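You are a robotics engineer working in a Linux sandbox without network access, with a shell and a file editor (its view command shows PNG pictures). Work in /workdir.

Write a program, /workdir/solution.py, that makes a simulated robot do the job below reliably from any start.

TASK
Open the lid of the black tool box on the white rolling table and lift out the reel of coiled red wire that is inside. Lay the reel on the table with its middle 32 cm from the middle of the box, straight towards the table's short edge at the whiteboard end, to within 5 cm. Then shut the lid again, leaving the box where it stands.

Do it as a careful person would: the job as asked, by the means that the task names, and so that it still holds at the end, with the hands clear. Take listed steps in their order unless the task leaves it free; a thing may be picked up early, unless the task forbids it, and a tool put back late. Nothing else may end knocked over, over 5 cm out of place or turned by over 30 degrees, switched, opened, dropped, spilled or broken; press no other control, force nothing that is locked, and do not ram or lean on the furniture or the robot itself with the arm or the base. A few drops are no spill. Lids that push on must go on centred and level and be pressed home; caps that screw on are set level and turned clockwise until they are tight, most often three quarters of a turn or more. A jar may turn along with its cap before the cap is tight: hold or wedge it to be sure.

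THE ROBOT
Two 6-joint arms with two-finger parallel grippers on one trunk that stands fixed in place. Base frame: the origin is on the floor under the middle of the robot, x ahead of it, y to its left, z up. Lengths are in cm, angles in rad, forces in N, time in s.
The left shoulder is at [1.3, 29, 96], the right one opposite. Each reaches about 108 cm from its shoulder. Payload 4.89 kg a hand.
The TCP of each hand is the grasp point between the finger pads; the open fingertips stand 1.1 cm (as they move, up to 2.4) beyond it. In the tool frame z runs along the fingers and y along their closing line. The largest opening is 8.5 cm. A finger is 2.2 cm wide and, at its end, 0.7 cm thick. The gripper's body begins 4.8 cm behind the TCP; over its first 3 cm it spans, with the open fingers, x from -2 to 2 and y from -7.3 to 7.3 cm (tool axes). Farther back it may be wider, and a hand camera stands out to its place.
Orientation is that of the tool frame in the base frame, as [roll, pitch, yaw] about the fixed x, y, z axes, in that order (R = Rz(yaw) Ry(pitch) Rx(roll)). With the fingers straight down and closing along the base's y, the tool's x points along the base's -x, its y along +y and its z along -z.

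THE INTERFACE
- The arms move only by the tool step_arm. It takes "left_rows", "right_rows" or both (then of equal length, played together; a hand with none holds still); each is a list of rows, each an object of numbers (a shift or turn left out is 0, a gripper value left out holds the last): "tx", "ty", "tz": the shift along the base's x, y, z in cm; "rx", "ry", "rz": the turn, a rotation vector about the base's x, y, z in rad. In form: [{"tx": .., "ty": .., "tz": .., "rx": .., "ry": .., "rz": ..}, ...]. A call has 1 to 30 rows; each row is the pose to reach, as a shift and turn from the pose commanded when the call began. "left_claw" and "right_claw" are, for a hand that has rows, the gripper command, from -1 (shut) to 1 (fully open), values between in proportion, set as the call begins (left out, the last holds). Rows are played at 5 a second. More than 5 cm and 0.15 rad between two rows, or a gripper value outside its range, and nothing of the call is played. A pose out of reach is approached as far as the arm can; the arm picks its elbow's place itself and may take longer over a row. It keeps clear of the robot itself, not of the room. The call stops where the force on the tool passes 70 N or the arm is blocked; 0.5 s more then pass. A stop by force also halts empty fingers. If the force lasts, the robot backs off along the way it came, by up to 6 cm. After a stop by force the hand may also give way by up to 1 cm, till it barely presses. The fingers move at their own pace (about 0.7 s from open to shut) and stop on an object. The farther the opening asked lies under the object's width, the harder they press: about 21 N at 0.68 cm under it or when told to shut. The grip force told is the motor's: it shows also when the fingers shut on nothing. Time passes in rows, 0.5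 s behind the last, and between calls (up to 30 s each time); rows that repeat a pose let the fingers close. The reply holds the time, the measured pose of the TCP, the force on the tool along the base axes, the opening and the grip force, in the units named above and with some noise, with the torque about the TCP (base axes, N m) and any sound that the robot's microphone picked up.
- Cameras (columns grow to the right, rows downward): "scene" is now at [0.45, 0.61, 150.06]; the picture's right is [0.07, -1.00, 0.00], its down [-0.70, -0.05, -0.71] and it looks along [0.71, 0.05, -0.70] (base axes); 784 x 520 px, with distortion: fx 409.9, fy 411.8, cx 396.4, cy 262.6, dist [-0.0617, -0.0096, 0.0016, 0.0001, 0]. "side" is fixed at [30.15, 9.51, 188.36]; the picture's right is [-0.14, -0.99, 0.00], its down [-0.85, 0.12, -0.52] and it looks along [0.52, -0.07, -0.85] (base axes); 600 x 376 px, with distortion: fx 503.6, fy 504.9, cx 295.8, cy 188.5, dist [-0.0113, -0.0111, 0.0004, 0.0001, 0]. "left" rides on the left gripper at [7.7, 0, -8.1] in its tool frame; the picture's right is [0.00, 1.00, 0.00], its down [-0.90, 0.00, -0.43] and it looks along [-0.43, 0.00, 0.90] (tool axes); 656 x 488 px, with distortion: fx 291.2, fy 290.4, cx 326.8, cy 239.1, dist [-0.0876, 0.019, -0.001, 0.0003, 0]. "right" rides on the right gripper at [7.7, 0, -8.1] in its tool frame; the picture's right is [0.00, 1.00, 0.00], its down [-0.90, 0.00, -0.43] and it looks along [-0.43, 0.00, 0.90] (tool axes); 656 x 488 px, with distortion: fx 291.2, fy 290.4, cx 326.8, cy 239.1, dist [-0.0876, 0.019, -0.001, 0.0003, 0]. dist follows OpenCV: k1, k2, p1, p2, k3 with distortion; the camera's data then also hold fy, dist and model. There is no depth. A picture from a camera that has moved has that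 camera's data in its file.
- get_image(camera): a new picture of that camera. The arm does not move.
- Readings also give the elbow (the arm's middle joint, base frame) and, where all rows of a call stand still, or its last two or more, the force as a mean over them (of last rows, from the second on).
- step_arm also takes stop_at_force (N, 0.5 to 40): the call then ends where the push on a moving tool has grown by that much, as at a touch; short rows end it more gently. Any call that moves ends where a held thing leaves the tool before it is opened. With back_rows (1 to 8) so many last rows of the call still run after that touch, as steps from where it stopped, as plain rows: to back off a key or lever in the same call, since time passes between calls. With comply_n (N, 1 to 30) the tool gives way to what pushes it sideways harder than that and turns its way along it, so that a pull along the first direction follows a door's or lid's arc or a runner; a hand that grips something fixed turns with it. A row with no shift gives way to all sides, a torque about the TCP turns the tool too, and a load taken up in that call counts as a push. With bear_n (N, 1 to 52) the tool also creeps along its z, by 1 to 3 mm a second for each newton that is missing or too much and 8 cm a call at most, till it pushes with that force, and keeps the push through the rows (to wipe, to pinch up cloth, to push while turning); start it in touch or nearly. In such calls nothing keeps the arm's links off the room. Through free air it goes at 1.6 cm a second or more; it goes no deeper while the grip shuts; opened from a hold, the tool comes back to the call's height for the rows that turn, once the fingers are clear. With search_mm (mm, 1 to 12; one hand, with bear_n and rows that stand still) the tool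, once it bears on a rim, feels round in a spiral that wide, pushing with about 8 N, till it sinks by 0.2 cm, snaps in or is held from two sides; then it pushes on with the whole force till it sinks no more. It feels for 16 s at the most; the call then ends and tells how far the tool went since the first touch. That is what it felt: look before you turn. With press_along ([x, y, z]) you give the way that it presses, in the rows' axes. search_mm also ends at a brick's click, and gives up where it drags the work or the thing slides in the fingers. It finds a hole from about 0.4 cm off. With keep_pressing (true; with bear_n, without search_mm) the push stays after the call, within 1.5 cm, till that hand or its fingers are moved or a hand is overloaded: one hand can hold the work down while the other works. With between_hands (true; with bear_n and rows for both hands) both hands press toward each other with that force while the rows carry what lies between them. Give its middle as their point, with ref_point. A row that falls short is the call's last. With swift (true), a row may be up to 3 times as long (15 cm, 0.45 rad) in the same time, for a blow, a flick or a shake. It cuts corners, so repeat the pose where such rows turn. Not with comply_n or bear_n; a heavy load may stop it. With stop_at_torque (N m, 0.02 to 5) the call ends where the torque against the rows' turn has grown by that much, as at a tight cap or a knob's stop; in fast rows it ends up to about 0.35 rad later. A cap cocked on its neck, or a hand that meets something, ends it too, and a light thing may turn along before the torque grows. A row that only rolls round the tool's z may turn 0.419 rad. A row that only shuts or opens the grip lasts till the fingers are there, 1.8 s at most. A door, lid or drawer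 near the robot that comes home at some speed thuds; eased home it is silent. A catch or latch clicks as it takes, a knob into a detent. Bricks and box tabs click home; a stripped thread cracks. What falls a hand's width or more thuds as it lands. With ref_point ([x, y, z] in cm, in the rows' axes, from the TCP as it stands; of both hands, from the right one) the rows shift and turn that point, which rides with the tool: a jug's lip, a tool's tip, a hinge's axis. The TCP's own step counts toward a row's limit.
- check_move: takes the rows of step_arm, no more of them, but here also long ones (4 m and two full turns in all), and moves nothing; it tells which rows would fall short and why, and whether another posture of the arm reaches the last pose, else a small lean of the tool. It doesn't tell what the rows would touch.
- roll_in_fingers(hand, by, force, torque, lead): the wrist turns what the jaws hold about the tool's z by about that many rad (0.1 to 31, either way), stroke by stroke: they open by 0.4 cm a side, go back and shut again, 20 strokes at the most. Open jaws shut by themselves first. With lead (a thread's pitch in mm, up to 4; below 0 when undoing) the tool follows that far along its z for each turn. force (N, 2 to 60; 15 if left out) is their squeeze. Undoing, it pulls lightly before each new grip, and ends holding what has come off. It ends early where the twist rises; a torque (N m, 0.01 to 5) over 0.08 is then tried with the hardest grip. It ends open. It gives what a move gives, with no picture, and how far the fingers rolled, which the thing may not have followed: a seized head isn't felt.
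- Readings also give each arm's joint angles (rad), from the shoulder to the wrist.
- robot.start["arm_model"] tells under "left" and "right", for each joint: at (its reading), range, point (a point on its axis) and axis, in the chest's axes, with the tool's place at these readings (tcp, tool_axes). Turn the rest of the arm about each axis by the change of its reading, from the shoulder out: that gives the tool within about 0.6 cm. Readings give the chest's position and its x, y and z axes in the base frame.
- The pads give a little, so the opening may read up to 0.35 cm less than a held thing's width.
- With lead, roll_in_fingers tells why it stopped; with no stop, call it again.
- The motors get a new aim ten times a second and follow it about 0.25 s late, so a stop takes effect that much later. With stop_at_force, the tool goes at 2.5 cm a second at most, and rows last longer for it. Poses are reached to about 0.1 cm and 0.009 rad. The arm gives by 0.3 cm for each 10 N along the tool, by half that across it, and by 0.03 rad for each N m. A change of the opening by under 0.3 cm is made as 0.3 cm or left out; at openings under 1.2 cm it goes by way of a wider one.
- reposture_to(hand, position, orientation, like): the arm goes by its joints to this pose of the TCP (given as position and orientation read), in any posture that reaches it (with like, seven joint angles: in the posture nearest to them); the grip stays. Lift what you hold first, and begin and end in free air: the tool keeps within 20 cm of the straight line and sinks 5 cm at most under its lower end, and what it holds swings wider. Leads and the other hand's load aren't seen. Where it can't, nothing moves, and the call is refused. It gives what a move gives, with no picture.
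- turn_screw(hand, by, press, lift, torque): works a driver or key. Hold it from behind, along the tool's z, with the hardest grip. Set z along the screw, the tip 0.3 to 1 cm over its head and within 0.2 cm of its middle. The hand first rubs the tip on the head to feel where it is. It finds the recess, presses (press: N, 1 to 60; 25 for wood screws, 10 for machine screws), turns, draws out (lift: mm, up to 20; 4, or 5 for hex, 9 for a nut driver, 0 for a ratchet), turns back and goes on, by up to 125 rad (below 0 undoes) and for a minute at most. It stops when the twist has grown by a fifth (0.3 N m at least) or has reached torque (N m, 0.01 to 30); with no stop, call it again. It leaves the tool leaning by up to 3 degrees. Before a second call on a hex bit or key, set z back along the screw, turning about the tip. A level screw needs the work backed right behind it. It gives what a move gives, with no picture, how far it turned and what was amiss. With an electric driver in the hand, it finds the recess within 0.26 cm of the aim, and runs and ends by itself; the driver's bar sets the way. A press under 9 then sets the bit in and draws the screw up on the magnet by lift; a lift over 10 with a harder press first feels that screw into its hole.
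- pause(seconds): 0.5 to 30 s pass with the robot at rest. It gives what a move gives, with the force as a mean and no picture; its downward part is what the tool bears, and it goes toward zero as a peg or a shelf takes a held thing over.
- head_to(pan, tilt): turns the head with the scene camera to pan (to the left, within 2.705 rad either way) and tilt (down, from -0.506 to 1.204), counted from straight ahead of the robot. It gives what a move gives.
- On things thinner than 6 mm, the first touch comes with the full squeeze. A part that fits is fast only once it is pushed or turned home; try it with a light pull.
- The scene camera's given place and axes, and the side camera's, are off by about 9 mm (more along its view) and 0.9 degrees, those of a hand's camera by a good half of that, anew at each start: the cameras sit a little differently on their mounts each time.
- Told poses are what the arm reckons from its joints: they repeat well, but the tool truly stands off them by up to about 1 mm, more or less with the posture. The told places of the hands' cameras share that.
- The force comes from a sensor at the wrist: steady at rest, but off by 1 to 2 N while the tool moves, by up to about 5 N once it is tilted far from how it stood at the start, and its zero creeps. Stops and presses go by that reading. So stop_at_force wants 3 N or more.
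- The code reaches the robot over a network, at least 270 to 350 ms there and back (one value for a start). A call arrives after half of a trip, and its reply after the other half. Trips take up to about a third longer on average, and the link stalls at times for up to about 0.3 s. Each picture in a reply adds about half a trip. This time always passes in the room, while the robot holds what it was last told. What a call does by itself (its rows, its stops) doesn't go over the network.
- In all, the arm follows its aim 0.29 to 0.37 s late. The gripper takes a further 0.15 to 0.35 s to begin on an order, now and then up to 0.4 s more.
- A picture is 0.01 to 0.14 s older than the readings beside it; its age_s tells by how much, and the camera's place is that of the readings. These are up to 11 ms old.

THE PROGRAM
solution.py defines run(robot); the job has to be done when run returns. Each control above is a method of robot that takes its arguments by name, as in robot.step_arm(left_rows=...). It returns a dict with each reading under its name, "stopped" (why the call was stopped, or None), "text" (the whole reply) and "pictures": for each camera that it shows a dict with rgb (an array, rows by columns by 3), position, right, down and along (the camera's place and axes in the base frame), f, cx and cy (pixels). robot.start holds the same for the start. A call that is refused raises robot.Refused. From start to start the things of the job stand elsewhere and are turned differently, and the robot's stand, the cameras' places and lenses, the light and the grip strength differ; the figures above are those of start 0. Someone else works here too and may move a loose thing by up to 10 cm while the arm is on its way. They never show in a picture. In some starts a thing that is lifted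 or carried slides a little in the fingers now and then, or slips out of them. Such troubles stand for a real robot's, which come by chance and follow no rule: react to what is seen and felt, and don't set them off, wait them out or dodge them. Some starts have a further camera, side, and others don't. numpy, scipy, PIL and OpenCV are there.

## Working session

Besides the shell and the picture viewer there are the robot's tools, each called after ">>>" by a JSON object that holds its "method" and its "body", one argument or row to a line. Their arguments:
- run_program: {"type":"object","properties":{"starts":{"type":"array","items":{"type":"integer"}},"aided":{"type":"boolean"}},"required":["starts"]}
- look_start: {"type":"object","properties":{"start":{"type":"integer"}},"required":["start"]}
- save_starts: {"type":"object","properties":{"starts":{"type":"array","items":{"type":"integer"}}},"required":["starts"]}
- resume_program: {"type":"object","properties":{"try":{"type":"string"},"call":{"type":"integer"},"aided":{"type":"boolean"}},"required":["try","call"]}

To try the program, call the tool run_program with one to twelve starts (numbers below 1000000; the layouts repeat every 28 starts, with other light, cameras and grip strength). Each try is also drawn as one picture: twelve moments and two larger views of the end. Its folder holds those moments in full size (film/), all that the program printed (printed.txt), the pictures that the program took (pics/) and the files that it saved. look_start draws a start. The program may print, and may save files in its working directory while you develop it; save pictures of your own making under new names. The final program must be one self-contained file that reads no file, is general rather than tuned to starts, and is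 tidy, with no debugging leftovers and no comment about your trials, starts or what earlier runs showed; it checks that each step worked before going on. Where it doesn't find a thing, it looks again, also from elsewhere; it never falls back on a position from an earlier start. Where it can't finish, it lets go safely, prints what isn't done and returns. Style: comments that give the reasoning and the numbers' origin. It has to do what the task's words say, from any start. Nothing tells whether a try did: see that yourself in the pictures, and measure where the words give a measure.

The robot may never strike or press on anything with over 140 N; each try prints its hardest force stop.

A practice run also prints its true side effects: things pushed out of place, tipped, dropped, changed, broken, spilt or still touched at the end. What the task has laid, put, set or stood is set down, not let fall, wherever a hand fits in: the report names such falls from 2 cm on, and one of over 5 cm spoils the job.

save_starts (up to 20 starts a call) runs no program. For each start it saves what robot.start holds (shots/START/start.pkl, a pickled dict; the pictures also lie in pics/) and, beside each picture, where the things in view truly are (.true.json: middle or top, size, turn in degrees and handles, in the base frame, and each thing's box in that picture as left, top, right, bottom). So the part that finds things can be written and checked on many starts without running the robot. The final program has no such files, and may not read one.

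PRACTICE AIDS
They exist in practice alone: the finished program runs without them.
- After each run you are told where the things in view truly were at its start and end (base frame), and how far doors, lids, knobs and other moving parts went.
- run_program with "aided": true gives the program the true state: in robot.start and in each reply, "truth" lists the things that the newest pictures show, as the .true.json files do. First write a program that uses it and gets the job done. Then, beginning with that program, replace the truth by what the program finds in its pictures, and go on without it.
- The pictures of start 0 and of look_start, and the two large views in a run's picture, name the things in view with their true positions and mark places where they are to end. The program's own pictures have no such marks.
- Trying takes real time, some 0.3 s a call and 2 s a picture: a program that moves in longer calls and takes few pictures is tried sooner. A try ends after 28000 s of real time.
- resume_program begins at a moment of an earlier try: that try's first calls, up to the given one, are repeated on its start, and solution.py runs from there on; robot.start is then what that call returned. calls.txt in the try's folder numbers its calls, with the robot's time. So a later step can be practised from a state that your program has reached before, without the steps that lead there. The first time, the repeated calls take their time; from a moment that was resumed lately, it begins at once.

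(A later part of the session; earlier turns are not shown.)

>>> {"method": "run_program", "body": {
  "starts": [0,1,2,3,6,9,10,11,14,18,21,22],
  "aided": true
}}

```text
start 0: the program ran to its end; ended at 239 s after 103 calls; force stops 0; side effects: none; picture: runs/056_start0/film.png
truly, at the start (base frame, cm): tool box lid middle [86.5, 9.6, 90.7], turned to -0.0 degrees (shut 0.0, open 105.0)
truly, at the end (base frame, cm): tool box lid middle [99.0, -2.8, 95.7], turned to 105.0 degrees (shut 0.0, open 105.0); wire reel middle [64.4, -13.6, 75.4], turned -135.0 degrees
truly, parts that move: tool box lid turns from 0 (shut) to 105 (open) degrees: -0 at the start, -0 to 105 on the way, 105 at the end
BELIEF OFF (False, False) [-7.02 -3.44  0.  ]
Easing off, as the fingers did not meet the lid's top.
catch 6.78
BELIEF OFF (True, True) [8.   1.16 0.  ]
Stopped, as the lid is out of reach. Not done: shut the lid; see that the reel is still on its place

start 1: the program ran to its end; ended at 406 s after 163 calls; force stops 0; side effects: none; picture: runs/056_start1/film.png
truly, at the start (base frame, cm): tool box lid middle [84.9, 32.2, 90.7], turned to -0.0 degrees (shut 0.0, open 105.0); rolling table top top [98.5, 58.2, 74.0], turned -90.0 degrees
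truly, at the end (base frame, cm): tool box lid middle [86.5, 32.4, 90.7], turned to -0.0 degrees (shut 0.0, open 105.0); wire reel middle [85.2, -0.3, 75.4], turned -90.0 degrees
truly, parts that move: tool box lid turns from 0 (shut) to 105 (open) degrees: -0 at the start, -0 to 105 on the way, -0 at the end
BELIEF OFF (False, False) [4.36 0.35 0.  ]
Easing off, as the left hand ended 2.1 cm off its aim (stopped in row 4 (left hand): the force on the tool changed by as much as was asked; the commanded pose now lies on the row's line, as far along as the tool got).
catch 14.43
BELIEF OFF (True, True) [2.7  2.33 0.  ]
Easing off, as the left hand ended 1.0 cm off its aim (None).
   >> 295.3 right hand out of reach, approached as far as the arm can: row 7 (row 7: joint 3 at its end (1 is at the shoulder); short by 2.0 cm and 0.0 rad)
   >> 371.6 heard: click
The reel lies on its place and the lid is shut.

start 2: the program ran to its end; ended at 415 s after 160 calls; force stops 0; side effects: none; picture: runs/056_start2/film.png
truly, at the start (base frame, cm): tool box lid middle [88.5, 13.0, 90.7], turned to -0.0 degrees (shut 0.0, open 105.0); rolling table top top [102.1, 39.0, 74.0], turned -90.0 degrees
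truly, at the end (base frame, cm): tool box lid middle [88.1, 13.0, 90.7], turned to -0.0 degrees (shut 0.0, open 105.0); wire reel middle [89.0, -19.2, 75.4], turned -90.0 degrees; rolling table top top [102.1, 39.0, 74.0], turned -90.0 degrees
truly, parts that move: tool box lid turns from 0 (shut) to 105 (open) degrees: -0 at the start, -0 to 105 on the way, -0 at the end
BELIEF OFF (False, False) [-4.02 -5.68  0.  ]
Easing off, as the fingers did not meet the lid's front.
catch 6.04
BELIEF OFF (True, True) [-4.04  3.82  0.  ]
Easing off, as the jaws shut to 0.0 cm, which does not fit the lid.
   >> 377.9 heard: click
The reel lies on its place and the lid is shut.

start 3: the program ran to its end; ended at 412 s after 165 calls; force stops 0; side effects: none; picture: runs/056_start3/film.png
truly, at the start (base frame, cm): tool box lid middle [80.7, 8.4, 90.7], turned to -0.0 degrees (shut 0.0, open 105.0); rolling table top top [108.7, 17.2, 74.0], turned -135.0 degrees
truly, at the end (base frame, cm): tool box lid middle [80.7, 8.5, 90.7], turned to -0.0 degrees (shut 0.0, open 105.0); wire reel middle [58.2, -13.4, 75.4], turned -137.0 degrees; rolling table top top [108.7, 17.2, 74.0], turned -135.0 degrees
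truly, parts that move: tool box lid turns from 0 (shut) to 105 (open) degrees: -0 at the start, -0 to 105 on the way, -0 at the end
BELIEF OFF (False, False) [-2.12  8.7   0.  ]
Easing off, as the fingers did not meet the lid's front.
catch 5.0
Looking for the reel again, as the left hand ended 0.1 cm off its aim (stopped in row 7 (left hand): the held thing left the tool; the commanded pose is now the measured one).
BELIEF OFF (True, True) [-0.6   3.01  0.  ]
   >> 367.5 heard: click
The reel lies on its place and the lid is shut.

start 6: the program ran to its end; ended at 438 s after 174 calls; force stops 0; side effects: none; picture: runs/056_start6/film.png
truly, at the start (base frame, cm): tool box lid middle [84.9, 23.4, 90.7], turned to -0.0 degrees (shut 0.0, open 105.0); rolling table top top [98.5, 49.4, 74.0], turned -90.0 degrees
truly, at the end (base frame, cm): tool box lid middle [85.0, 23.1, 90.7], turned to -0.0 degrees (shut 0.0, open 105.0); wire reel middle [85.9, -8.8, 75.4], turned -94.0 degrees; rolling table top top [98.5, 49.4, 74.0], turned -90.0 degrees
truly, parts that move: tool box lid turns from 0 (shut) to 105 (open) degrees: -0 at the start, -0 to 105 on the way, -0 at the end
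BELIEF OFF (False, False) [-1.7  -5.37  0.  ]
Easing off, as the fingers did not meet the lid's front.
catch 5.35
   >> 247.4 heard: thud
Looking for the reel again, as the left hand ended 0.1 cm off its aim (stopped in row 28 (left hand): the held thing left the tool; the commanded pose is now the measured one).
BELIEF OFF (True, True) [-5.85  5.07  0.  ]
Easing off, as the jaws shut to 0.0 cm, which does not fit the lid.
   >> 402.3 heard: click
The reel lies on its place and the lid is shut.

start 9: the program ran to its end; ended at 392 s after 156 calls; force stops 0; side effects: none; picture: runs/056_start9/film.png
truly, at the start (base frame, cm): tool box lid middle [86.1, 13.0, 90.7], turned to -0.0 degrees (shut 0.0, open 105.0); rolling table top top [99.7, 39.0, 74.0], turned -90.0 degrees
truly, at the end (base frame, cm): tool box lid middle [86.1, 12.9, 90.7], turned to -0.0 degrees (shut 0.0, open 105.0); wire reel middle [85.8, -19.1, 75.4], turned -90.0 degrees; rolling table top top [99.7, 39.0, 74.0], turned -90.0 degrees
truly, parts that move: tool box lid turns from 0 (shut) to 105 (open) degrees: -0 at the start, -0 to 105 on the way, -0 at the end
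BELIEF OFF (False, False) [ 4.84 -0.15  0.  ]
Easing off, as the left hand ended 5.3 cm off its aim (stopped in row 3 (left hand): the force on the tool changed by as much as was asked; the commanded pose now lies on the row's line, as far along as the tool got).
catch 4.44
BELIEF OFF (True, True) [-8.61 -2.69  0.  ]
Easing off, as the jaws shut to 0.0 cm, which does not fit the lid.
   >> 356.4 heard: click
The reel lies on its place and the lid is shut.

start 10: the program ran to its end; ended at 396 s after 162 calls; force stops 0; side effects: tool box was pushed out of place; picture: runs/056_start10/film.png
truly, at the start (base frame, cm): tool box lid middle [84.9, -10.4, 90.7], turned to -0.0 degrees (shut 0.0, open 105.0); rolling table top top [98.5, 15.6, 74.0], turned -90.0 degrees
truly, at the end (base frame, cm): tool box lid middle [92.2, -9.7, 90.7], turned to -0.0 degrees (shut 0.0, open 105.0); wire reel middle [91.7, -41.3, 75.4], turned -90.0 degrees; rolling table top top [98.5, 15.6, 74.0], turned -90.0 degrees
truly, parts that move: tool box lid turns from 0 (shut) to 105 (open) degrees: -0 at the start, -0 to 105 on the way, -0 at the end
BELIEF OFF (False, False) [3.43 5.09 0.  ]
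Easing off, as the right hand ended 3.0 cm off its aim (stopped in row 4 (right hand): the force on the tool changed by as much as was asked; the commanded pose now lies on the row's line, as far along as the tool got).
catch 9.9
BELIEF OFF (True, True) [ 7.05 -2.76  0.  ]
   >> 319.8 heard: click
The reel lies on its place and the lid is shut.

start 11: the program ran to its end; ended at 397 s after 158 calls; force stops 0; side effects: none; picture: runs/056_start11/film.png
truly, at the start (base frame, cm): tool box lid middle [84.9, 2.1, 90.7], turned to -0.0 degrees (shut 0.0, open 105.0); rolling table top top [98.5, 28.1, 74.0], turned -90.0 degrees
truly, at the end (base frame, cm): tool box lid middle [84.9, 2.2, 90.7], turned to -0.0 degrees (shut 0.0, open 105.0); wire reel middle [85.2, -29.9, 75.4], turned -90.0 degrees; rolling table top top [98.5, 28.1, 74.0], turned -90.0 degrees
truly, parts that move: tool box lid turns from 0 (shut) to 105 (open) degrees: -0 at the start, -0 to 105 on the way, -0 at the end
BELIEF OFF (False, False) [4.64 2.25 0.  ]
Easing off, as the left hand ended 4.6 cm off its aim (stopped in row 4 (left hand): the force on the tool changed by as much as was asked; the commanded pose now lies on the row's line, as far along as the tool got).
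catch 3.46
BELIEF OFF (True, True) [-3.15  2.95  0.  ]
Easing off, as the jaws shut to 0.0 cm, which does not fit the lid.
   >> 360.1 heard: click
The reel lies on its place and the lid is shut.

start 14: the program ran to its end; ended at 411 s after 168 calls; force stops 0; side effects: none; picture: runs/056_start14/film.png
truly, at the start (base frame, cm): tool box lid middle [84.9, -6.1, 90.7], turned to -0.0 degrees (shut 0.0, open 105.0); rolling table top top [98.5, 19.9, 74.0], turned -90.0 degrees
truly, at the end (base frame, cm): tool box lid middle [80.7, -6.6, 90.7], turned to -0.0 degrees (shut 0.0, open 105.0); wire reel middle [81.1, -38.5, 75.4], turned -90.0 degrees; rolling table top top [98.5, 19.9, 74.0], turned -90.0 degrees
truly, parts that move: tool box lid turns from 0 (shut) to 105 (open) degrees: -0 at the start, -0 to 105 on the way, -0 at the end
BELIEF OFF (False, False) [ 5.47 -7.44  0.  ]
Easing off, as the right hand ended 6.0 cm off its aim (stopped in row 3 (right hand): the force on the tool changed by as much as was asked; the commanded pose now lies on the row's line, as far along as the tool got).
catch 6.99
BELIEF OFF (True, True) [0.74 6.44 0.  ]
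Easing off, as the jaws shut to 0.0 cm, which does not fit the lid.
AJAR w 0.0 F [ 0.09 -0.92 -1.  ]
   >> 351.4 heard: click
The reel lies on its place and the lid is shut.

start 18: the program ran to its end; ended at 504 s after 206 calls; force stops 0; side effects: tool box was pushed out of place; picture: runs/056_start18/film.png
truly, at the start (base frame, cm): tool box lid middle [81.6, 18.0, 90.7], turned to -0.0 degrees (shut 0.0, open 105.0); rolling table top top [95.2, 44.0, 74.0], turned -90.0 degrees
truly, at the end (base frame, cm): tool box lid middle [71.9, 14.8, 90.7], turned to -0.0 degrees (shut 0.0, open 105.0); wire reel middle [71.1, -17.1, 75.4], turned -89.0 degrees
truly, parts that move: tool box lid turns from 0 (shut) to 105 (open) degrees: -0 at the start, -0 to 105 on the way, -0 at the end
BELIEF OFF (False, False) [-6.34 -7.14  0.  ]
Easing off, as the fingers did not meet the lid's top.
catch 5.76
Looking for the reel again, as the right hand ended 24.9 cm off its aim (stopped in row 9 (right hand): the held thing left the tool; the commanded pose is now the measured one).
   >> 240.0 heard: thud
Looking for the reel again, as the right hand ended 3.2 cm off its aim (stopped in row 26 (right hand): the held thing left the tool; the commanded pose is now the measured one).
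BELIEF OFF (True, True) [2.85 9.5  0.  ]
Easing off, as the left hand ended 1.0 cm off its aim (None).
   >> 422.3 heard: click
The reel lies on its place and the lid is shut.

start 21: the program ran to its end; ended at 413 s after 169 calls; force stops 0; side effects: none; picture: runs/056_start21/film.png
truly, at the start (base frame, cm): tool box lid middle [84.9, -1.0, 90.7], turned to -0.0 degrees (shut 0.0, open 105.0); rolling table top top [98.5, 25.0, 74.0], turned -90.0 degrees
truly, at the end (base frame, cm): tool box lid middle [86.4, -2.7, 90.7], turned to -0.0 degrees (shut 0.0, open 105.0); wire reel middle [86.2, -34.4, 75.4], turned -90.0 degrees; rolling table top top [98.5, 25.0, 74.0], turned -90.0 degrees
truly, parts that move: tool box lid turns from 0 (shut) to 105 (open) degrees: -0 at the start, -0 to 105 on the way, -0 at the end
BELIEF OFF (False, False) [-7.3   2.83  0.  ]
Easing off, as the fingers did not meet the lid's top.
catch 5.39
BELIEF OFF (True, True) [ 5.17 -8.35  0.  ]
Easing off, as the right hand ended 1.3 cm off its aim (None).
   >> 271.2 left hand out of reach, approached as far as the arm can: row 6 (row 6: joint 3 at its end (1 is at the shoulder); short by 1.9 cm and 0.0 rad)
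   >> 344.9 heard: click
The reel lies on its place and the lid is shut.

start 22: the program ran to its end; ended at 390 s after 160 calls; force stops 0; side effects: none; picture: runs/056_start22/film.png
truly, at the start (base frame, cm): tool box lid middle [84.9, 18.4, 90.7], turned to -0.0 degrees (shut 0.0, open 105.0); rolling table top top [98.5, 44.4, 74.0], turned -90.0 degrees
truly, at the end (base frame, cm): tool box lid middle [84.9, 18.3, 90.7], turned to -0.0 degrees (shut 0.0, open 105.0); wire reel middle [85.0, -13.8, 75.4], turned -60.0 degrees; rolling table top top [98.5, 44.4, 74.0], turned -90.0 degrees
truly, parts that move: tool box lid turns from 0 (shut) to 105 (open) degrees: -0 at the start, -0 to 105 on the way, -0 at the end
BELIEF OFF (False, False) [8.18 1.44 0.  ]
Easing off, as the left hand ended 7.8 cm off its aim (stopped in row 3 (left hand): the force on the tool changed by as much as was asked; the commanded pose now lies on the row's line, as far along as the tool got).
catch 11.29
BELIEF OFF (True, True) [-4.75 -3.36  0.  ]
Easing off, as the jaws shut to 0.0 cm, which does not fit the lid.
   >> 354.2 heard: click
The reel lies on its place and the lid is shut.
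```

```bash
cd /workdir; ls; cat dev/final.sh dev/mk.sh; wc -l src/*.py; cat dev/r15.py
```

```text
__pycache__
dev
pics
runs
shots
solution.py
src
src_old1
src_old2
src_old3
src_old4
start0
#!/bin/bash
cd /workdir; cat src/[a-f]*.py | grep -v 'DBG' > solution.py; python3 -m py_compile solution.py; python3 -m pyflakes solution.py 2>/dev/null; python3 -m pycodestyle --max-line-length=120 solution.py 2>/dev/null; awk 'length>120{print FILENAME": "FNR" too long"}' solution.py; wc -l solution.py
#!/bin/bash
cd /workdir; cat src/[a-f]*.py dev/dbg.py $1 > solution.py; python3 -m py_compile solution.py
  118 src/a_base.py
  226 src/b_arm.py
  315 src/c_vision.py
  277 src/d_lid.py
  146 src/e_reel.py
  194 src/f_job.py
 1276 total

import os,random
QUIET|={'reel','coil','plan','landed','lip','open','top','dragged','ajar','home','then'}
_run=run
def run(robot):
    _R['pics']=False
    random.seed(os.urandom(4))
    survey=Job.survey; done=set()
    def wrong(job):
        survey(job)
        key=(job.is_open,job.reel_set_down)
        if key in ((False,False),(True,True)) and key not in done:
            done.add(key); a=random.uniform(0,2*np.pi); d=random.uniform(3,10)
            s=np.array([d*np.cos(a),d*np.sin(a),0]); print('BELIEF OFF',key,s)
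            job.box=job.box.shifted(s)
    Job.survey=wrong
    _run(robot)
```

```bash
cd /workdir; cat src/a_base.py src/b_*.py
```

```text
"""Open the tool box, lay the wire reel on the table beside it, and shut the box.

The lid has a catch that can hold more than it takes to tip the light box, so
one hand pinches the lid's lip while the other braces the body right under it.
Pictures give places to about half a centimetre; touches give the rest.

Lengths are in cm and forces in N. Angles named in degrees say so.
The box frame has its origin under the middle of the box, on the table:
u runs from the front (lip) to the hinge, v to the left, z up.
"""
import itertools

import cv2
import numpy as np
from scipy.ndimage import map_coordinates
from scipy.optimize import least_squares
from scipy.spatial.transform import Rotation

UP = np.array([0.0, 0.0, 1.0])


class Trouble(Exception):
    """A step did not work; the text says what was seen or felt."""


# ---------------------------------------------------------------- geometry

def unit(v):
    v = np.asarray(v, float)
    return v / np.linalg.norm(v)


def turn(axis, degrees):
    return Rotation.from_rotvec(unit(axis) * np.radians(degrees)).as_matrix()


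def rotvec(matrix):
    return Rotation.from_matrix(matrix).as_rotvec()


def tool_axes(heading, down, roll=0.0):
    """Tool frame whose fingers point `down` degrees below the level heading.

    With no roll the jaws close level and the camera is on the lower side.
    """
    level = np.array([[0.0, 0, 1], [0, 1, 0], [-1, 0, 0]])
    return turn(UP, heading) @ turn([0, 1, 0], down) @ level @ turn(UP, roll)


class Frame:
    """A level frame: origin and heading (degrees) in the base frame."""

    def __init__(self, origin, heading):
        self.origin = np.array(origin, float)
        self.heading = float(heading)
        self.axes = turn(UP, heading)
        self.back, self.left = self.axes[:, 0], self.axes[:, 1]

    def to_base(self, points):
        return self.origin + np.asarray(points, float) @ self.axes.T

    def to_local(self, points):
        return (np.asarray(points, float) - self.origin) @ self.axes

    def shifted(self, local):
        return Frame(self.to_base(local), self.heading)


def between(start, end, step, degrees):
    """Evenly spaced poses (place, axes) from one pose to another, the first left out."""
    shift, twist = end[0] - start[0], rotvec(end[1] @ start[1].T)
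    count = int(np.ceil(max(1, np.linalg.norm(shift) / step, np.degrees(np.linalg.norm(twist)) / degrees)))
    return [(start[0] + shift * share, Rotation.from_rotvec(twist * share).as_matrix() @ start[1])
            for share in np.arange(1, count + 1) / count]


def backed(pose, back, rise=0.0):
    """The pose drawn back along the fingers, and raised."""
    return pose[0] - back * pose[1][:, 2] + rise * UP, pose[1]


def raised(pose, rise):
    return backed(pose, 0, rise)


# ------------------------------------------------- the things, as measured

TABLE_HEIGHT = 74.0     # for the pictures; a touch refines it
HINGE = np.array([10.6, 0.0, 12.4])
OPEN_DEGREES = 105.0    # the lid's stop, where it stays by its own weight
# The lid frame is the box frame moved to the hinge and turned with the lid.
LID_FRONT = -21.0       # outer face of the lid's front wall
LID_WALL = 0.5          # its thickness
LIP_DEPTH, LIP_BOTTOM, LIP_TOP = 0.7, 0.2, 1.0
LIP_THICKNESS, LIP_MIDDLE = LIP_TOP - LIP_BOTTOM, (LIP_TOP + LIP_BOTTOM) / 2
LIP_CORNER = np.array([LID_FRONT - LIP_DEPTH, 0, LIP_TOP])      # outer and upper
RIM_CORNER = np.array([LID_FRONT + LID_WALL, 0, 0])             # inner and lower
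BRACE_SPOT = np.array([-9.8, 0.0, 3.5])     # low on the tapered front wall, for leverage
BOX_FLOOR = 0.4
BOX_WALLS = np.array([10.15, 19.35])        # u and v of the walls' middles, at their top
REEL_RADIUS, REEL_HEIGHT = 2.8, 2.8
# In the table's axes. Seen from the robot's side, the whiteboard end is the right one.
GOAL = np.array([0.0, -32.0, 0.0])


def on_lid(points, degrees):
    """From the lid frame to the box frame."""
    return HINGE + np.asarray(points, float) @ turn([0, 1, 0], degrees).T


def beyond_wall(u, v):
    """How far outside the box's walls this place is; below 0 inside."""
    return np.maximum(np.abs(u) - BOX_WALLS[0], np.abs(v) - BOX_WALLS[1])


def ground(u, v):
    """The height of what a thing lies on at this place."""
    return BOX_FLOOR if beyond_wall(u, v) < 0 else 0.0


# -------------------------------------------------------------------- arms

FULL_OPENING = 8.5
WRIST_BEHIND = 24.2     # from the TCP back to the crossing of the last two joints


def tip_reach(opening):
    """How far the fingertips stand beyond the TCP: they swing on links 5.7 cm long."""
    return np.sqrt(5.7 ** 2 - (opening / 2 - 0.5) ** 2) - 3.32


def tip_corners(axes, opening):
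    """The outer corners of the fingertips (2.2 wide, 0.7 thick), from the TCP."""
    return np.array([(x, y, tip_reach(opening)) for x in (-1.1, 1.1)
                     for y in (-opening / 2 - 0.7, opening / 2 + 0.7)]) @ axes.T


def hand_spheres(opening):
    """Spheres (x, y, z, radius) that fill the hand, in the tool frame; the pads come first."""
    shut = np.array([(0, 0.35, 1.3, 1.0), (0, 0.35, -0.5, 1.1), (0, 1.5, -2.6, 1.3),
                     (0, 3.3, -4.4, 1.5), (0, 5.2, -6.3, 1.3), (0, 2.3, -8.5, 2.0)])
    wide = np.array([(0, 4.6, 0.1, 1.0), (0, 4.6, -1.7, 1.1), (0, 5.6, -3.9, 1.4),
                     (0, 5.8, -6.2, 1.5), (0, 5.6, -8.5, 1.4), (0, 2.3, -8.5, 2.0)])
    finger = shut + (wide - shut) * opening / FULL_OPENING
    fingers = np.stack([finger, finger * [1, -1, 1, 1]], axis=1).reshape(-1, 4)
    camera_and_plug = [(8.1, 0, -10.2, 2.0), (5.3, 0, -11.5, 1.0), (-4.2, 0, -10.3, 1.9)]
    body = [(0, 0, -6.8, 2.0)] + [(0, 0, z, 3.9) for z in (-12.5, -15, -18, -21, -24, -26.5)]
    return np.vstack([fingers, camera_and_plug, body])


class Arm:
    """Kinematics and moves of one arm. A pose is (TCP position, tool axes)."""

    JOINTS = [0, 1, 3, 4, 5, 6]     # the third entry of the model is a dummy

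    def __init__(self, robot, name):
        self.robot, self.name = robot, name
        self.side = 1 if name == "left" else -1
        # High and to the side: clear of the other arm and of the head's view.
        self.parking = np.array([42.0, 38.0 * self.side, 122.0])
        model = robot.start["arm_model"][name]
        chest = np.array(robot.start["chest position"])
        chest_axes = np.array(robot.start["chest axes"])
        self.zero = np.array(model["at"])[self.JOINTS]
        self.limits = np.array(model["range"])[self.JOINTS]
        self.pivots = chest + np.array(model["point"])[self.JOINTS] @ chest_axes
        self.spins = np.array([unit(a) for a in np.array(model["axis"])[self.JOINTS] @ chest_axes])
        self.tool = (chest + np.array(model["tcp"]) @ chest_axes,
                     Rotation.from_matrix((np.array(model["tool_axes"]) @ chest_axes).T).as_matrix())
        self.camera_error = np.zeros(3)
        self.read(robot.start)
        self.pose = self.measured   # the pose last commanded, which rows count from

    def read(self, reply):
        def value(key):
            return np.array(reply[f"{self.name}_{key}"], float)
        self.measured = (value("position"), Rotation.from_euler("xyz", value("orientation")).as_matrix())
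        self.force = value("mean force" if f"{self.name}_mean force" in reply else "force")
        self.opening = float(value("grip_width"))
        self.joints = value("joint angles")[self.JOINTS]

    def forward(self, joints):
        """The tool's pose, a point on each joint's axis, and the axes."""
        turns = Rotation.from_rotvec(self.spins * (joints - self.zero)[:, None]).as_matrix()
        shift, axes, points, spins = np.zeros(3), np.eye(3), [], []
        for pivot, spin, step in zip(self.pivots, self.spins, turns):
            points.append(axes @ pivot + shift)
            spins.append(axes @ spin)
            shift, axes = shift + axes @ (pivot - step @ pivot), axes @ step
        return (axes @ self.tool[0] + shift, axes @ self.tool[1]), np.array(points), np.array(spins)

    def solve(self, pose, joints=None):
        """Joint angles for a pose with the elbow up and the wrist unflipped, or None."""
        if joints is None:
            down = np.arcsin(np.clip(-pose[1][2, 2], -1, 1))
            joints = np.array([0.3, 1.0, 1.3, np.pi + 0.3 - down, np.pi / 2, 0.0])
            roll = rotvec(self.forward(joints)[0][1].T @ pose[1])[2]
            joints[5] = -roll * self.side
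        for _ in range(40):
            (place, axes), points, spins = self.forward(joints)
            miss = np.r_[pose[0] - place, 30 * rotvec(pose[1] @ axes.T)]
            if np.linalg.norm(miss) < 0.03:
                joints = np.r_[joints[:5], (joints[5] + np.pi) % (2 * np.pi) - np.pi]
                within = np.all((joints > self.limits[:, 0] + 0.06) & (joints < self.limits[:, 1] - 0.06))
                return joints if within and joints[2] > 0.2 and joints[4] > 0.2 else None
            jacobian = np.vstack([np.cross(spins, place - points).T, 30 * spins.T])
            step = jacobian.T @ np.linalg.solve(jacobian @ jacobian.T + np.eye(6), miss)
            joints = joints + step * min(1, 0.4 / np.abs(step).max())
            joints[2] = max(joints[2], 0.1)
        return None

    def ease(self, poses):
        """How far (rad) the elbow and the wrist stay from straight at these poses; 0 if out of reach."""
        solutions = [self.solve(pose) for pose in poses]
        return min(0.0 if joints is None else min(joints[2], joints[4]) for joints in solutions)

    def spheres(self, joints, opening):
        """Spheres that fill the hand, the wrist and the forearm, in the base frame."""
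        (place, axes), points, _ = self.forward(joints)
        hand = hand_spheres(opening)
        parts = [np.c_[place + hand[:, :3] @ axes.T, hand[:, 3]]]
        wrist = place - WRIST_BEHIND * axes[:, 2]
        for start, end, radius, shares in ((wrist, points[4], 4.2, (0.4, 0.8, 1.15)),
                                           (points[4], points[3], 4.8, (0.3, 0.6)),
                                           (points[4], points[3], 5.8, (0.9, 1.1, 1.3)),
                                           (points[3], points[2], 4.8, np.linspace(0.1, 1, 8))):
            parts.append(np.c_[start + np.outer(shares, end - start), np.full(len(shares), radius)])
        return np.vstack(parts)

    def rows(self, poses):
        keys = ("tx", "ty", "tz", "rx", "ry", "rz")
        return [dict(zip(keys, map(float, np.r_[place - self.pose[0], rotvec(axes @ self.pose[1].T)])))
                for place, axes in poses]

    def spread(self, poses, step=4.0, degrees=7.0):
        """Fill in poses so that no row is longer than asked (five rows a second)."""
        return [pose for pair in zip([self.pose] + poses, poses) for pose in between(*pair, step, degrees)]

    def shifted(self, shift):
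        return self.pose[0] + shift, self.pose[1]

    def follow(self, poses, step=4.0, rest=0, opening=None, **options):
        """Move through the poses; return why the move was stopped, or None."""
        poses = self.spread(poses, step)
        poses += poses[-1:] * rest
        if opening is not None:
            options[f"{self.name}_claw"] = 2 * opening / FULL_OPENING - 1
        return play({self: poses}, **options)

    def move(self, poses, **options):
        """A move through free air, which has to arrive."""
        stopped = self.follow(poses, **options)
        miss = np.linalg.norm(self.measured[0] - poses[-1][0])
        if stopped or miss > 1.0:
            self.pose = self.measured
            raise Trouble(f"the {self.name} hand ended {miss:.1f} cm off its aim ({stopped})")

    def travel(self, pose, opening=None):
        """Go straight, but turn as the joints would on their own way, so that none meets its limit."""
        goal = self.solve(pose)
        if goal is None:
            raise Trouble(f"the {self.name} arm cannot reach {np.round(pose[0])}")
        count = int(np.abs(goal - self.joints).max() / 0.02) + 2
        fine = [(place, self.forward(joints)[0][1]) for place, joints in
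                zip(np.linspace(self.pose[0], pose[0], count), np.linspace(self.joints, goal, count))]
        poses = [self.pose]
        for this, following in zip(fine, fine[1:]):
            if len(between(poses[-1], following, 4.0, 7.0)) > 1:
                poses.append(this)
        self.move(poses[1:] + [pose], opening=opening)

    def rest(self):
        """Stand still and return the mean force."""
        self.follow([self.pose], rest=2)
        return self.force

    def jaws(self, opening):
        """Set the jaws and wait for them (up to 1.4 s); return the opening reached."""
        self.follow([self.pose], rest=5, opening=opening)
        return self.opening

    def touch(self, shift, force=3.0):
        """Creep along `shift` at 0.75 cm/s; return whether something was met."""
        self.rest()
        return self.follow([self.shifted(shift)], step=0.15, stop_at_force=force) is not None

    def picture(self):
        self.rest()
        return View(self.robot.get_image(camera=self.name)["pictures"][self.name])

    def calibrate(self):
        """The camera may sit 1.5 cm off its stated place; its picture of the pads shows by how much."""
        for heading in (0, 40, -40):
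            # Tipped back, the dark fingers show against the light floor.
            self.travel((self.parking, tool_axes(heading, 120)), opening=FULL_OPENING)
            view = self.picture()
            place, axes = self.measured
            view.place, view.axes = (view.place - place) @ axes, view.axes @ axes
            error = find_pads(view)
            if error is not None:
                self.camera_error = error
                return
        print(f"The {self.name} camera does not show the pads; it is used as stated.")

    def look(self):
        view = self.picture()
        view.place -= self.measured[1] @ self.camera_error
        view.hide(self.spheres(self.joints, self.opening)[:12])
        return view

    def withdraw(self):
        """Draw back along the fingers and then rise, as far as that goes."""
        self.follow([backed(self.pose, 8), backed(self.pose, 8, 10)], step=2.0)
        self.pose = self.measured

    def park(self):
        self.travel((self.parking, tool_axes(0, 90)))


def play(paths, **options):
    """Play poses of one arm, or of both together; return why it was stopped, or None."""
    robot = next(iter(paths)).robot
    for first in range(0, max(map(len, paths.values())), 30):
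        parts = {arm: poses[first:first + 30] for arm, poses in paths.items()}
        rows = {f"{arm.name}_rows": arm.rows(poses) for arm, poses in parts.items()}
        try:
            reply = robot.step_arm(**rows, **options)
        except robot.Refused as refusal:
            raise Trouble(f"a move was refused: {refusal}") from refusal
        for arm, poses in parts.items():
            arm.read(reply)
            arm.pose = arm.measured if reply["stopped"] else poses[-1]
        if reply["stopped"]:
            return reply["stopped"]
    return None


def camera_pose(place, target, heading, roll):
    """Hand pose that puts its camera at `place`, tipped to face `target` and rolled about that line."""
    sight = target - place
    down = np.degrees(np.arctan2(-sight[2], sight @ turn(UP, heading)[:, 0]))
    # The camera sits at (7.7, 0, -8.1) and leans 25.5 degrees toward the fingers.
    axes = turn(sight, roll) @ tool_axes(heading, down + 25.5)
    return place - axes @ [7.7, 0, -8.1], axes
```

```bash
cd /workdir; cat src/c_vision.py
```

```text
# ------------------------------------------------------------------ vision

class View:
    """One picture with its camera model."""

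    def __init__(self, picture):
        self.rgb = np.asarray(picture["rgb"], np.float32)
        self.place = np.array(picture["position"], float)
        self.axes = np.array([picture[k] for k in ("right", "down", "along")], float)
        self.focal = np.array([picture["f"], picture.get("fy", picture["f"])])
        self.centre = np.array([picture["cx"], picture["cy"]])
        self.dist = np.array(picture.get("dist", np.zeros(5)), float)
        self.size = np.array(self.rgb.shape[1::-1])
        # Differences of log brightness do not depend on light or exposure.
        self.shade = np.log(cv2.GaussianBlur(self.rgb.mean(axis=2), (0, 0), 0.8) + 10)
        self.hidden = np.zeros(self.shade.shape, np.uint8)

    def flat(self, points):
        """Pinhole coordinates, in which straight edges stay straight."""
        local = (np.asarray(points, float) - self.place) @ self.axes.T
        return local[..., :2] / np.maximum(local[..., 2:], 1e-3)

    def pixel(self, points):
        # The lens model folds back far outside the picture, hence the clip.
        x, y = np.moveaxis(np.clip(self.flat(points), -1.6, 1.6), -1, 0)
        k1, k2, p1, p2, k3 = self.dist
        r2 = x * x + y * y
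        gain = 1 + r2 * (k1 + r2 * (k2 + r2 * k3))
        bent = [x * gain + 2 * p1 * x * y + p2 * (r2 + 2 * x * x),
                y * gain + 2 * p2 * x * y + p1 * (r2 + 2 * y * y)]
        return np.stack(bent, axis=-1) * self.focal + self.centre

    def scale(self, point):
        """Pixels to the centimetre at this point."""
        return self.focal[0] / np.linalg.norm(point - self.place)

    def on_level(self, pixels, height):
        """Where the rays through these pixels meet a level plane."""
        matrix = np.array([[self.focal[0], 0, self.centre[0]],
                           [0, self.focal[1], self.centre[1]], [0, 0, 1]])
        pixels = np.asarray(pixels, float).reshape(-1, 1, 2)
        flat = cv2.undistortPoints(pixels, matrix, self.dist).reshape(-1, 2)
        rays = np.c_[flat, np.ones(len(flat))] @ self.axes
        return self.place + rays * ((height - self.place[2]) / np.minimum(rays[:, 2:], -1e-3))

    def sample(self, pixels, image=None):
        image = self.shade if image is None else image
        return map_coordinates(image, [pixels[..., 1], pixels[..., 0]], order=1, mode="nearest")

    def shows(self, pixels):
        inside = np.all((pixels > 3) & (pixels < self.size - 4), axis=-1)
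        return inside & (self.sample(pixels, self.hidden) == 0)

    def hide(self, spheres):
        """Mark what these spheres (parts of the robot) cover."""
        depth = (spheres[:, :3] - self.place) @ self.axes[2]
        for sphere, ahead in zip(spheres[depth > 2.5], depth[depth > 2.5]):
            sight = unit(sphere[:3] - self.place)
            across = unit(np.cross(sight, self.axes[1]))
            ring = np.outer(CIRCLE[:, 0], across) + np.outer(CIRCLE[:, 1], np.cross(sight, across))
            # The extra centimetre is for the error of the camera's place.
            rim = self.pixel(sphere[:3] + ring * (sphere[3] + min(1.0, 0.04 * ahead)))
            cv2.fillConvexPoly(self.hidden, cv2.convexHull(rim.astype(np.int32)), 1)


CIRCLE = np.array([(np.cos(t), np.sin(t)) for t in np.radians(np.arange(0, 360, 15))])


def rounded_ring(half_u, half_v, z, radius=1.6):
    arc = np.radians([0, 45, 90])
    return [(su * (half_u - radius + radius * np.cos(t)), sv * (half_v - radius + radius * np.sin(t)), z)
            for su in (-1, 1) for sv in (-1, 1) for t in arc]


# The box as convex parts in its own frame, shut and open.
BODY = np.array(rounded_ring(9.8, 18.7, 0.3) + rounded_ring(10.4, 19.6, 12.3))
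COVER = np.array(rounded_ring(10.4, 19.6, 12.4) + rounded_ring(10.1, 19.5, 16.8) + rounded_ring(9.3, 19.0, 17.8))
SHUT = [np.vstack([BODY, COVER])]
OPEN = [BODY, on_lid(COVER - HINGE, OPEN_DEGREES)]
CLASP = np.array([-11.0, 11.2, 12.0])
# The ends of the fully open finger pads, in the tool frame.
PADS = [np.array(list(itertools.product((-1.1, 1.1), (4.26 * side, 4.96 * side), (-0.7, 1.1)))) for side in (-1, 1)]


def grain(shape):
    """The length in which a shape's outline is searched: 1 cm for the box, 0.25 cm for the pads."""
    return np.ptp(np.vstack(shape), axis=0).max() / 40


def outline(view, frame, shape, spacing):
    """Points along a shape's silhouette, their pixels, and their outward normals in the picture."""
    parts = [frame.to_base(part) for part in shape]
    flats = [view.flat(part).astype(np.float32) for part in parts]
    found = []
    for part, flat in zip(parts, flats):
        hull = cv2.convexHull(flat, returnPoints=False)[:, 0]
        points, ahead = [], []
        for start, end in zip(part[hull], part[np.roll(hull, -1)]):
            count = max(1, round(np.linalg.norm(end - start) / spacing))
            points.append(start + np.outer((np.arange(count) + 0.5) / count, end - start))
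            ahead.append(points[-1] + 0.01 * unit(end - start))
        points = np.vstack(points)
        pixels = view.pixel(points)
        normals = (view.pixel(np.vstack(ahead)) - pixels)[:, ::-1] * [1, -1]
        normals /= np.linalg.norm(normals, axis=1, keepdims=True) + 1e-12
        normals *= np.sign(np.sum(normals * (pixels - pixels.mean(axis=0)), axis=1))[:, None]
        # Where two black parts overlap or nearly meet, no edge shows.
        free = np.ones(len(points), bool)
        for other in (cv2.convexHull(f) for f in flats if f is not flat):
            free &= [cv2.pointPolygonTest(other, (x, y), True) < -0.05 for x, y in view.flat(points)]
        found.append(np.c_[points, pixels, normals][free])
    return np.split(np.vstack(found), [3, 5], axis=1)


def outline_contrast(view, frame, shape, reach):
    """Share of the outline that is dark `reach` grains inside and light as far outside (0 to 1)."""
    points, pixels, normals = outline(view, frame, shape, 2 * grain(shape))
    normals = normals * max(3.0, reach * grain(shape) * view.scale(points.mean(axis=0)))
    seen = view.shows(pixels + normals) & view.shows(pixels - normals)
    if seen.mean() < 0.4:
        return 0.0
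    step = view.sample(pixels + normals) - view.sample(pixels - normals)
    return float(np.clip(step[seen] / 0.4, -1, 1).sum() / max(seen.sum(), 0.7 * len(seen)))


def clasp_contrast(view, box):
    """How much lighter the two metal clasps are than the wall between them."""
    shades = [view.sample(view.pixel(box.to_base([CLASP * [1, v, 1]])))[0] for v in (-1, 1, -0.5, 0.5)]
    return min(shades[:2]) - max(shades[2:])


def lid_contrast(view, box):
    """How much lighter than the box's front wall the picture is where the open lid would stand."""
    across = np.arange(-12, 13, 3)
    lid = view.pixel(box.to_base(on_lid([(u, v, 0) for u in (-7, -9, -11) for v in across], OPEN_DEGREES)))
    wall = view.pixel(box.to_base([(-BOX_WALLS[0], v, 6) for v in across]))
    # The lighter quarter counts, as dark fingers may cover much of that place.
    return np.percentile(view.sample(lid), 75) - np.median(view.sample(wall))


def edge_offsets(view, pixels, normals, reach):
    """For each pixel: how far along its normal the steepest rise of brightness lies, and how steep it is."""
    steps = np.arange(-reach - 1, reach + 1.01, 0.5)
    shade = view.sample(pixels[:, None] + steps[:, None] * normals[:, None])
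    rise = shade[:, 4:] - shade[:, :-4]
    best = np.argmax(rise * (1 - 0.3 * np.abs(steps[2:-2]) / reach), axis=1)
    return steps[2:-2][best], rise[np.arange(len(best)), best]


def fit_outline(view, frame, shape, free):
    """Move a dark shape till its outline fits the picture, starting within 3 grains of it.

    `free` names what may change: x, y, z and h (the heading).
    """
    ways = np.eye(4)[["xyzh".index(letter) for letter in free]]
    for slack in (3.0, 2.1, 1.5, 0.9, 0.9):
        points, pixels, normals = outline(view, frame, shape, grain(shape))
        scale = grain(shape) * view.scale(points.mean(axis=0))
        reach = max(3, round(slack * scale))
        offsets, rise = edge_offsets(view, pixels, normals, reach)
        keep = (rise > 0.06) & view.shows(pixels + reach * normals) & view.shows(pixels - reach * normals)
        if keep.sum() < 25:
            break
        local, normals = frame.to_local(points[keep]), normals[keep]
        edges = pixels[keep] + offsets[keep, None] * normals

        def moved(change):
            return Frame(frame.origin + change @ ways[:, :3], frame.heading + change @ ways[:, 3])

        def misses(change):
            return np.sum((view.pixel(moved(change).to_base(local)) - edges) * normals, axis=1) / scale

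        frame = moved(least_squares(misses, np.zeros(len(free)), loss="cauchy", f_scale=slack / 3).x)
    return frame


def best_fit(view, guesses, shape, free):
    """Fit the likeliest of many guesses; return the best fit's outline contrast, and the fit."""
    guesses = sorted(guesses, key=lambda frame: -outline_contrast(view, frame, shape, 2.0))
    fits = [fit_outline(view, frame, shape, free) for frame in guesses[:3]]
    return max(((outline_contrast(view, frame, shape, 0.7), frame) for frame in fits), key=lambda fit: fit[0])


def find_pads(view):
    """How far from their place the open pads seem to be, in a view placed in the tool frame; or None."""
    guesses = [Frame(shift, 0) for shift in itertools.product(np.arange(-1.5, 1.6, 0.5), repeat=3)]
    contrast, pads = best_fit(view, guesses, PADS, "xyz")
    DBG('pads',None,contrast,pads.origin,pads.heading)
    # About 40% of this outline runs over the dark fingers and gives no contrast.
    return pads.origin if contrast > 0.35 and np.linalg.norm(pads.origin) < 2.8 else None


def search_box(view):
    """The shut box anywhere on a table top in this picture, or None."""
    # Places whose inside is dark are shortlisted, then judged by their outline.
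    columns, rows = np.meshgrid(np.arange(0, view.size[0], 7), np.arange(0, view.size[1], 7))
    middles = view.on_level(np.c_[columns.ravel(), rows.ravel()], TABLE_HEIGHT + 9) - 9 * UP
    middles = middles[np.linalg.norm(middles[:, :2], axis=1) < 140]
    inside = np.array(list(itertools.product((-7, 7), (-16, -8, 0, 8, 16), (3, 14))))
    around = np.array([(u, v, 0) for u in (-13, 0) for v in (-25, 25)] + [(-14, v, 0) for v in (-12, 0, 12)])
    shortlist = []
    for heading in range(-90, 90, 10):
        axes = turn(UP, heading)
        dark = view.pixel(middles[:, None] + inside @ axes.T)
        light = view.pixel(middles[:, None] + around @ axes.T)
        score = (np.median(view.sample(light), axis=1) - np.percentile(view.sample(dark), 85, axis=1))
        score[view.shows(dark).mean(axis=1) < 0.6] = -9
        shortlist += [(score[i], Frame(middles[i], heading)) for i in np.argsort(-score)[:25]]
    if not shortlist:
        return None
    shortlist.sort(key=lambda entry: -entry[0])
    # The height is left free only to take up the error of the camera's place.
    contrast, box = best_fit(view, [box for _, box in shortlist[:150]], SHUT, "xyzh")
    DBG('search',None,contrast,clasp_contrast(view, box),box.origin[2])
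    if contrast < 0.7 or clasp_contrast(view, box) < 0.15 or abs(box.origin[2] - TABLE_HEIGHT) > 8:
        return None
    return Frame([*box.origin[:2], TABLE_HEIGHT], box.heading)


def locate_box(view, guess):
    """The box within 12 cm of a guess, and whether its lid is open; None if it is not there."""
    guesses = [guess.shifted([u, v, 0]) for u, v in itertools.product(range(-12, 13, 3), repeat=2)]
    fits = [best_fit(view, guesses, shape, "xyh") for shape in (SHUT, OPEN)]
    # The outlines share their front half, so either finds the box. Behind a shut one
    # the table shows, over 1.1 (in log) lighter than the box; an open lid is as dark as the box.
    behind = lid_contrast(view, max(fits, key=lambda fit: fit[0])[1])
    DBG('locate',None,fits[0][0],fits[1][0],behind)
    is_open = bool(behind < 0.55)
    contrast, box = fits[is_open]
    # Shadows and the hand take up to a third of the outline; clutter with no box in it gives under a half.
    return (box, is_open) if contrast > 0.58 else None


def find_table(view, box):
    """The table's heading, from the long straight edge in front of the box; None if there is none."""
    u, v = np.meshgrid(np.arange(-45, -12, 0.5), np.arange(-60, 60, 1.0), indexing="ij")

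    def edge_length(frame):
        pixels = view.pixel(frame.to_base(np.dstack([u, v, np.zeros(u.shape)])))
        shade, seen = view.sample(pixels), view.shows(pixels)
        lengths = (np.minimum(np.abs(shade[2:] - shade[:-2]) / 0.15, 1) * (seen[2:] & seen[:-2])).sum(axis=1)
        return lengths.max() - np.median(lengths)

    table = max((Frame(box.origin, box.heading + degrees) for degrees in np.arange(-45, 45)), key=edge_length)
    DBG('table',None,table.heading-box.heading,edge_length(table))
    return table.heading if edge_length(table) > 55 else None


CELL = 0.15


def from_above(view, box, height):
    """A level grid (u, v) over the box and the free end of the table, and its pixels in this view."""
    u, v = np.meshgrid(np.arange(-23, 35, CELL), np.arange(-48, 21, CELL), indexing="ij")
    return u, v, view.pixel(box.to_base(np.dstack([u, v, np.full(u.shape, height)])))


def flange_likeness(view, pixels):
    """For each cell of such a grid: how much it looks like the reel's middle, and like its hole alone.

    The upper flange is an even ring, lighter than box and table, round a dark hole 1.8 cm wide.
    """
    shade = view.sample(pixels)
    x, y = np.mgrid[-26:27, -26:27] * CELL
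    radius, sector = np.hypot(x, y), np.floor(np.arctan2(y, x) / (np.pi / 4)) % 8

    def mean(image, mask):
        return cv2.filter2D(image.astype(np.float32), -1, (mask / mask.sum()).astype(np.float32))

    def sectors(inner, outer):
        return np.array([mean(shade, (radius > inner) & (radius < outer) & (sector == k)) for k in range(8)])

    flange = sectors(1.3, 2.4)
    hole = flange.min(axis=0) - np.ptp(flange, axis=0) - mean(shade, radius < 0.7)
    edge = np.median(flange - sectors(3.1, 3.8), axis=0)
    return np.minimum(hole / 3, edge) * (mean(view.shows(pixels), radius < 2.4) > 0.9), hole


def find_reel(view, box):
    """The spot on which the reel lies flat: on the table, in the box or on top of its wall; else None."""
    best, spot = 0.0, None
    # The white flange is 0.28 (in log) lighter than the table, twice that over the wall; half is asked for.
    for on_wall, least in ((False, 0.14), (True, 0.28)):
        u, v, pixels = from_above(view, box, REEL_HEIGHT + (HINGE[2] if on_wall else BOX_FLOOR / 2))
        score, hole = flange_likeness(view, pixels)
        if on_wall:
            score *= np.abs(beyond_wall(u, v)) < 1.5
        cell = np.unravel_index(np.argmax(score), score.shape)
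        DBG('reel',None,on_wall,np.array([u[cell],v[cell],score[cell],hole[cell]]))
        if score[cell] > max(least, best):
            near = (np.hypot(u - u[cell], v - v[cell]) < 1.0) & (hole > 0.7 * hole[cell])
            middle = u[near].mean(), v[near].mean()
            best, spot = score[cell], box.to_base([*middle, HINGE[2] if on_wall else ground(*middle)])
    return spot


def find_coil(view, box):
    """The red coil of a reel on its rim: the area seen (cm2), the spot under it, and its axis; or None."""
    u, v, pixels = from_above(view, box, 1.6 * REEL_RADIUS)
    red, green = (np.log(view.sample(pixels, cv2.blur(view.rgb[..., i], (3, 3))) + 10) for i in (0, 1))
    # Taking off the median removes the camera's colour cast.
    mask = (red - green - np.median(red - green) > 0.3) & view.shows(pixels)
    count, labels, stats, _ = cv2.connectedComponentsWithStats(mask.astype(np.uint8))
    # The whole coil shows as 2.4 by 5.3 cm, narrower along its axis.
    patches = [(stats[i, cv2.CC_STAT_AREA] * CELL ** 2, i) for i in range(1, count)]
    DBG('coil',None,sorted(round(p[0],1) for p in patches)[-3:])
    area, label = max((patch for patch in patches if 5 < patch[0] < 25), default=(0, None))
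    if label is None:
        return None
    cells = np.c_[u[labels == label], v[labels == label]]
    narrow = np.linalg.eigh(np.cov(cells.T))[1][:, 0]
    middle = cells.mean(axis=0)
    return area, box.to_base([*middle, ground(*middle)]), box.axes[:, :2] @ narrow
```

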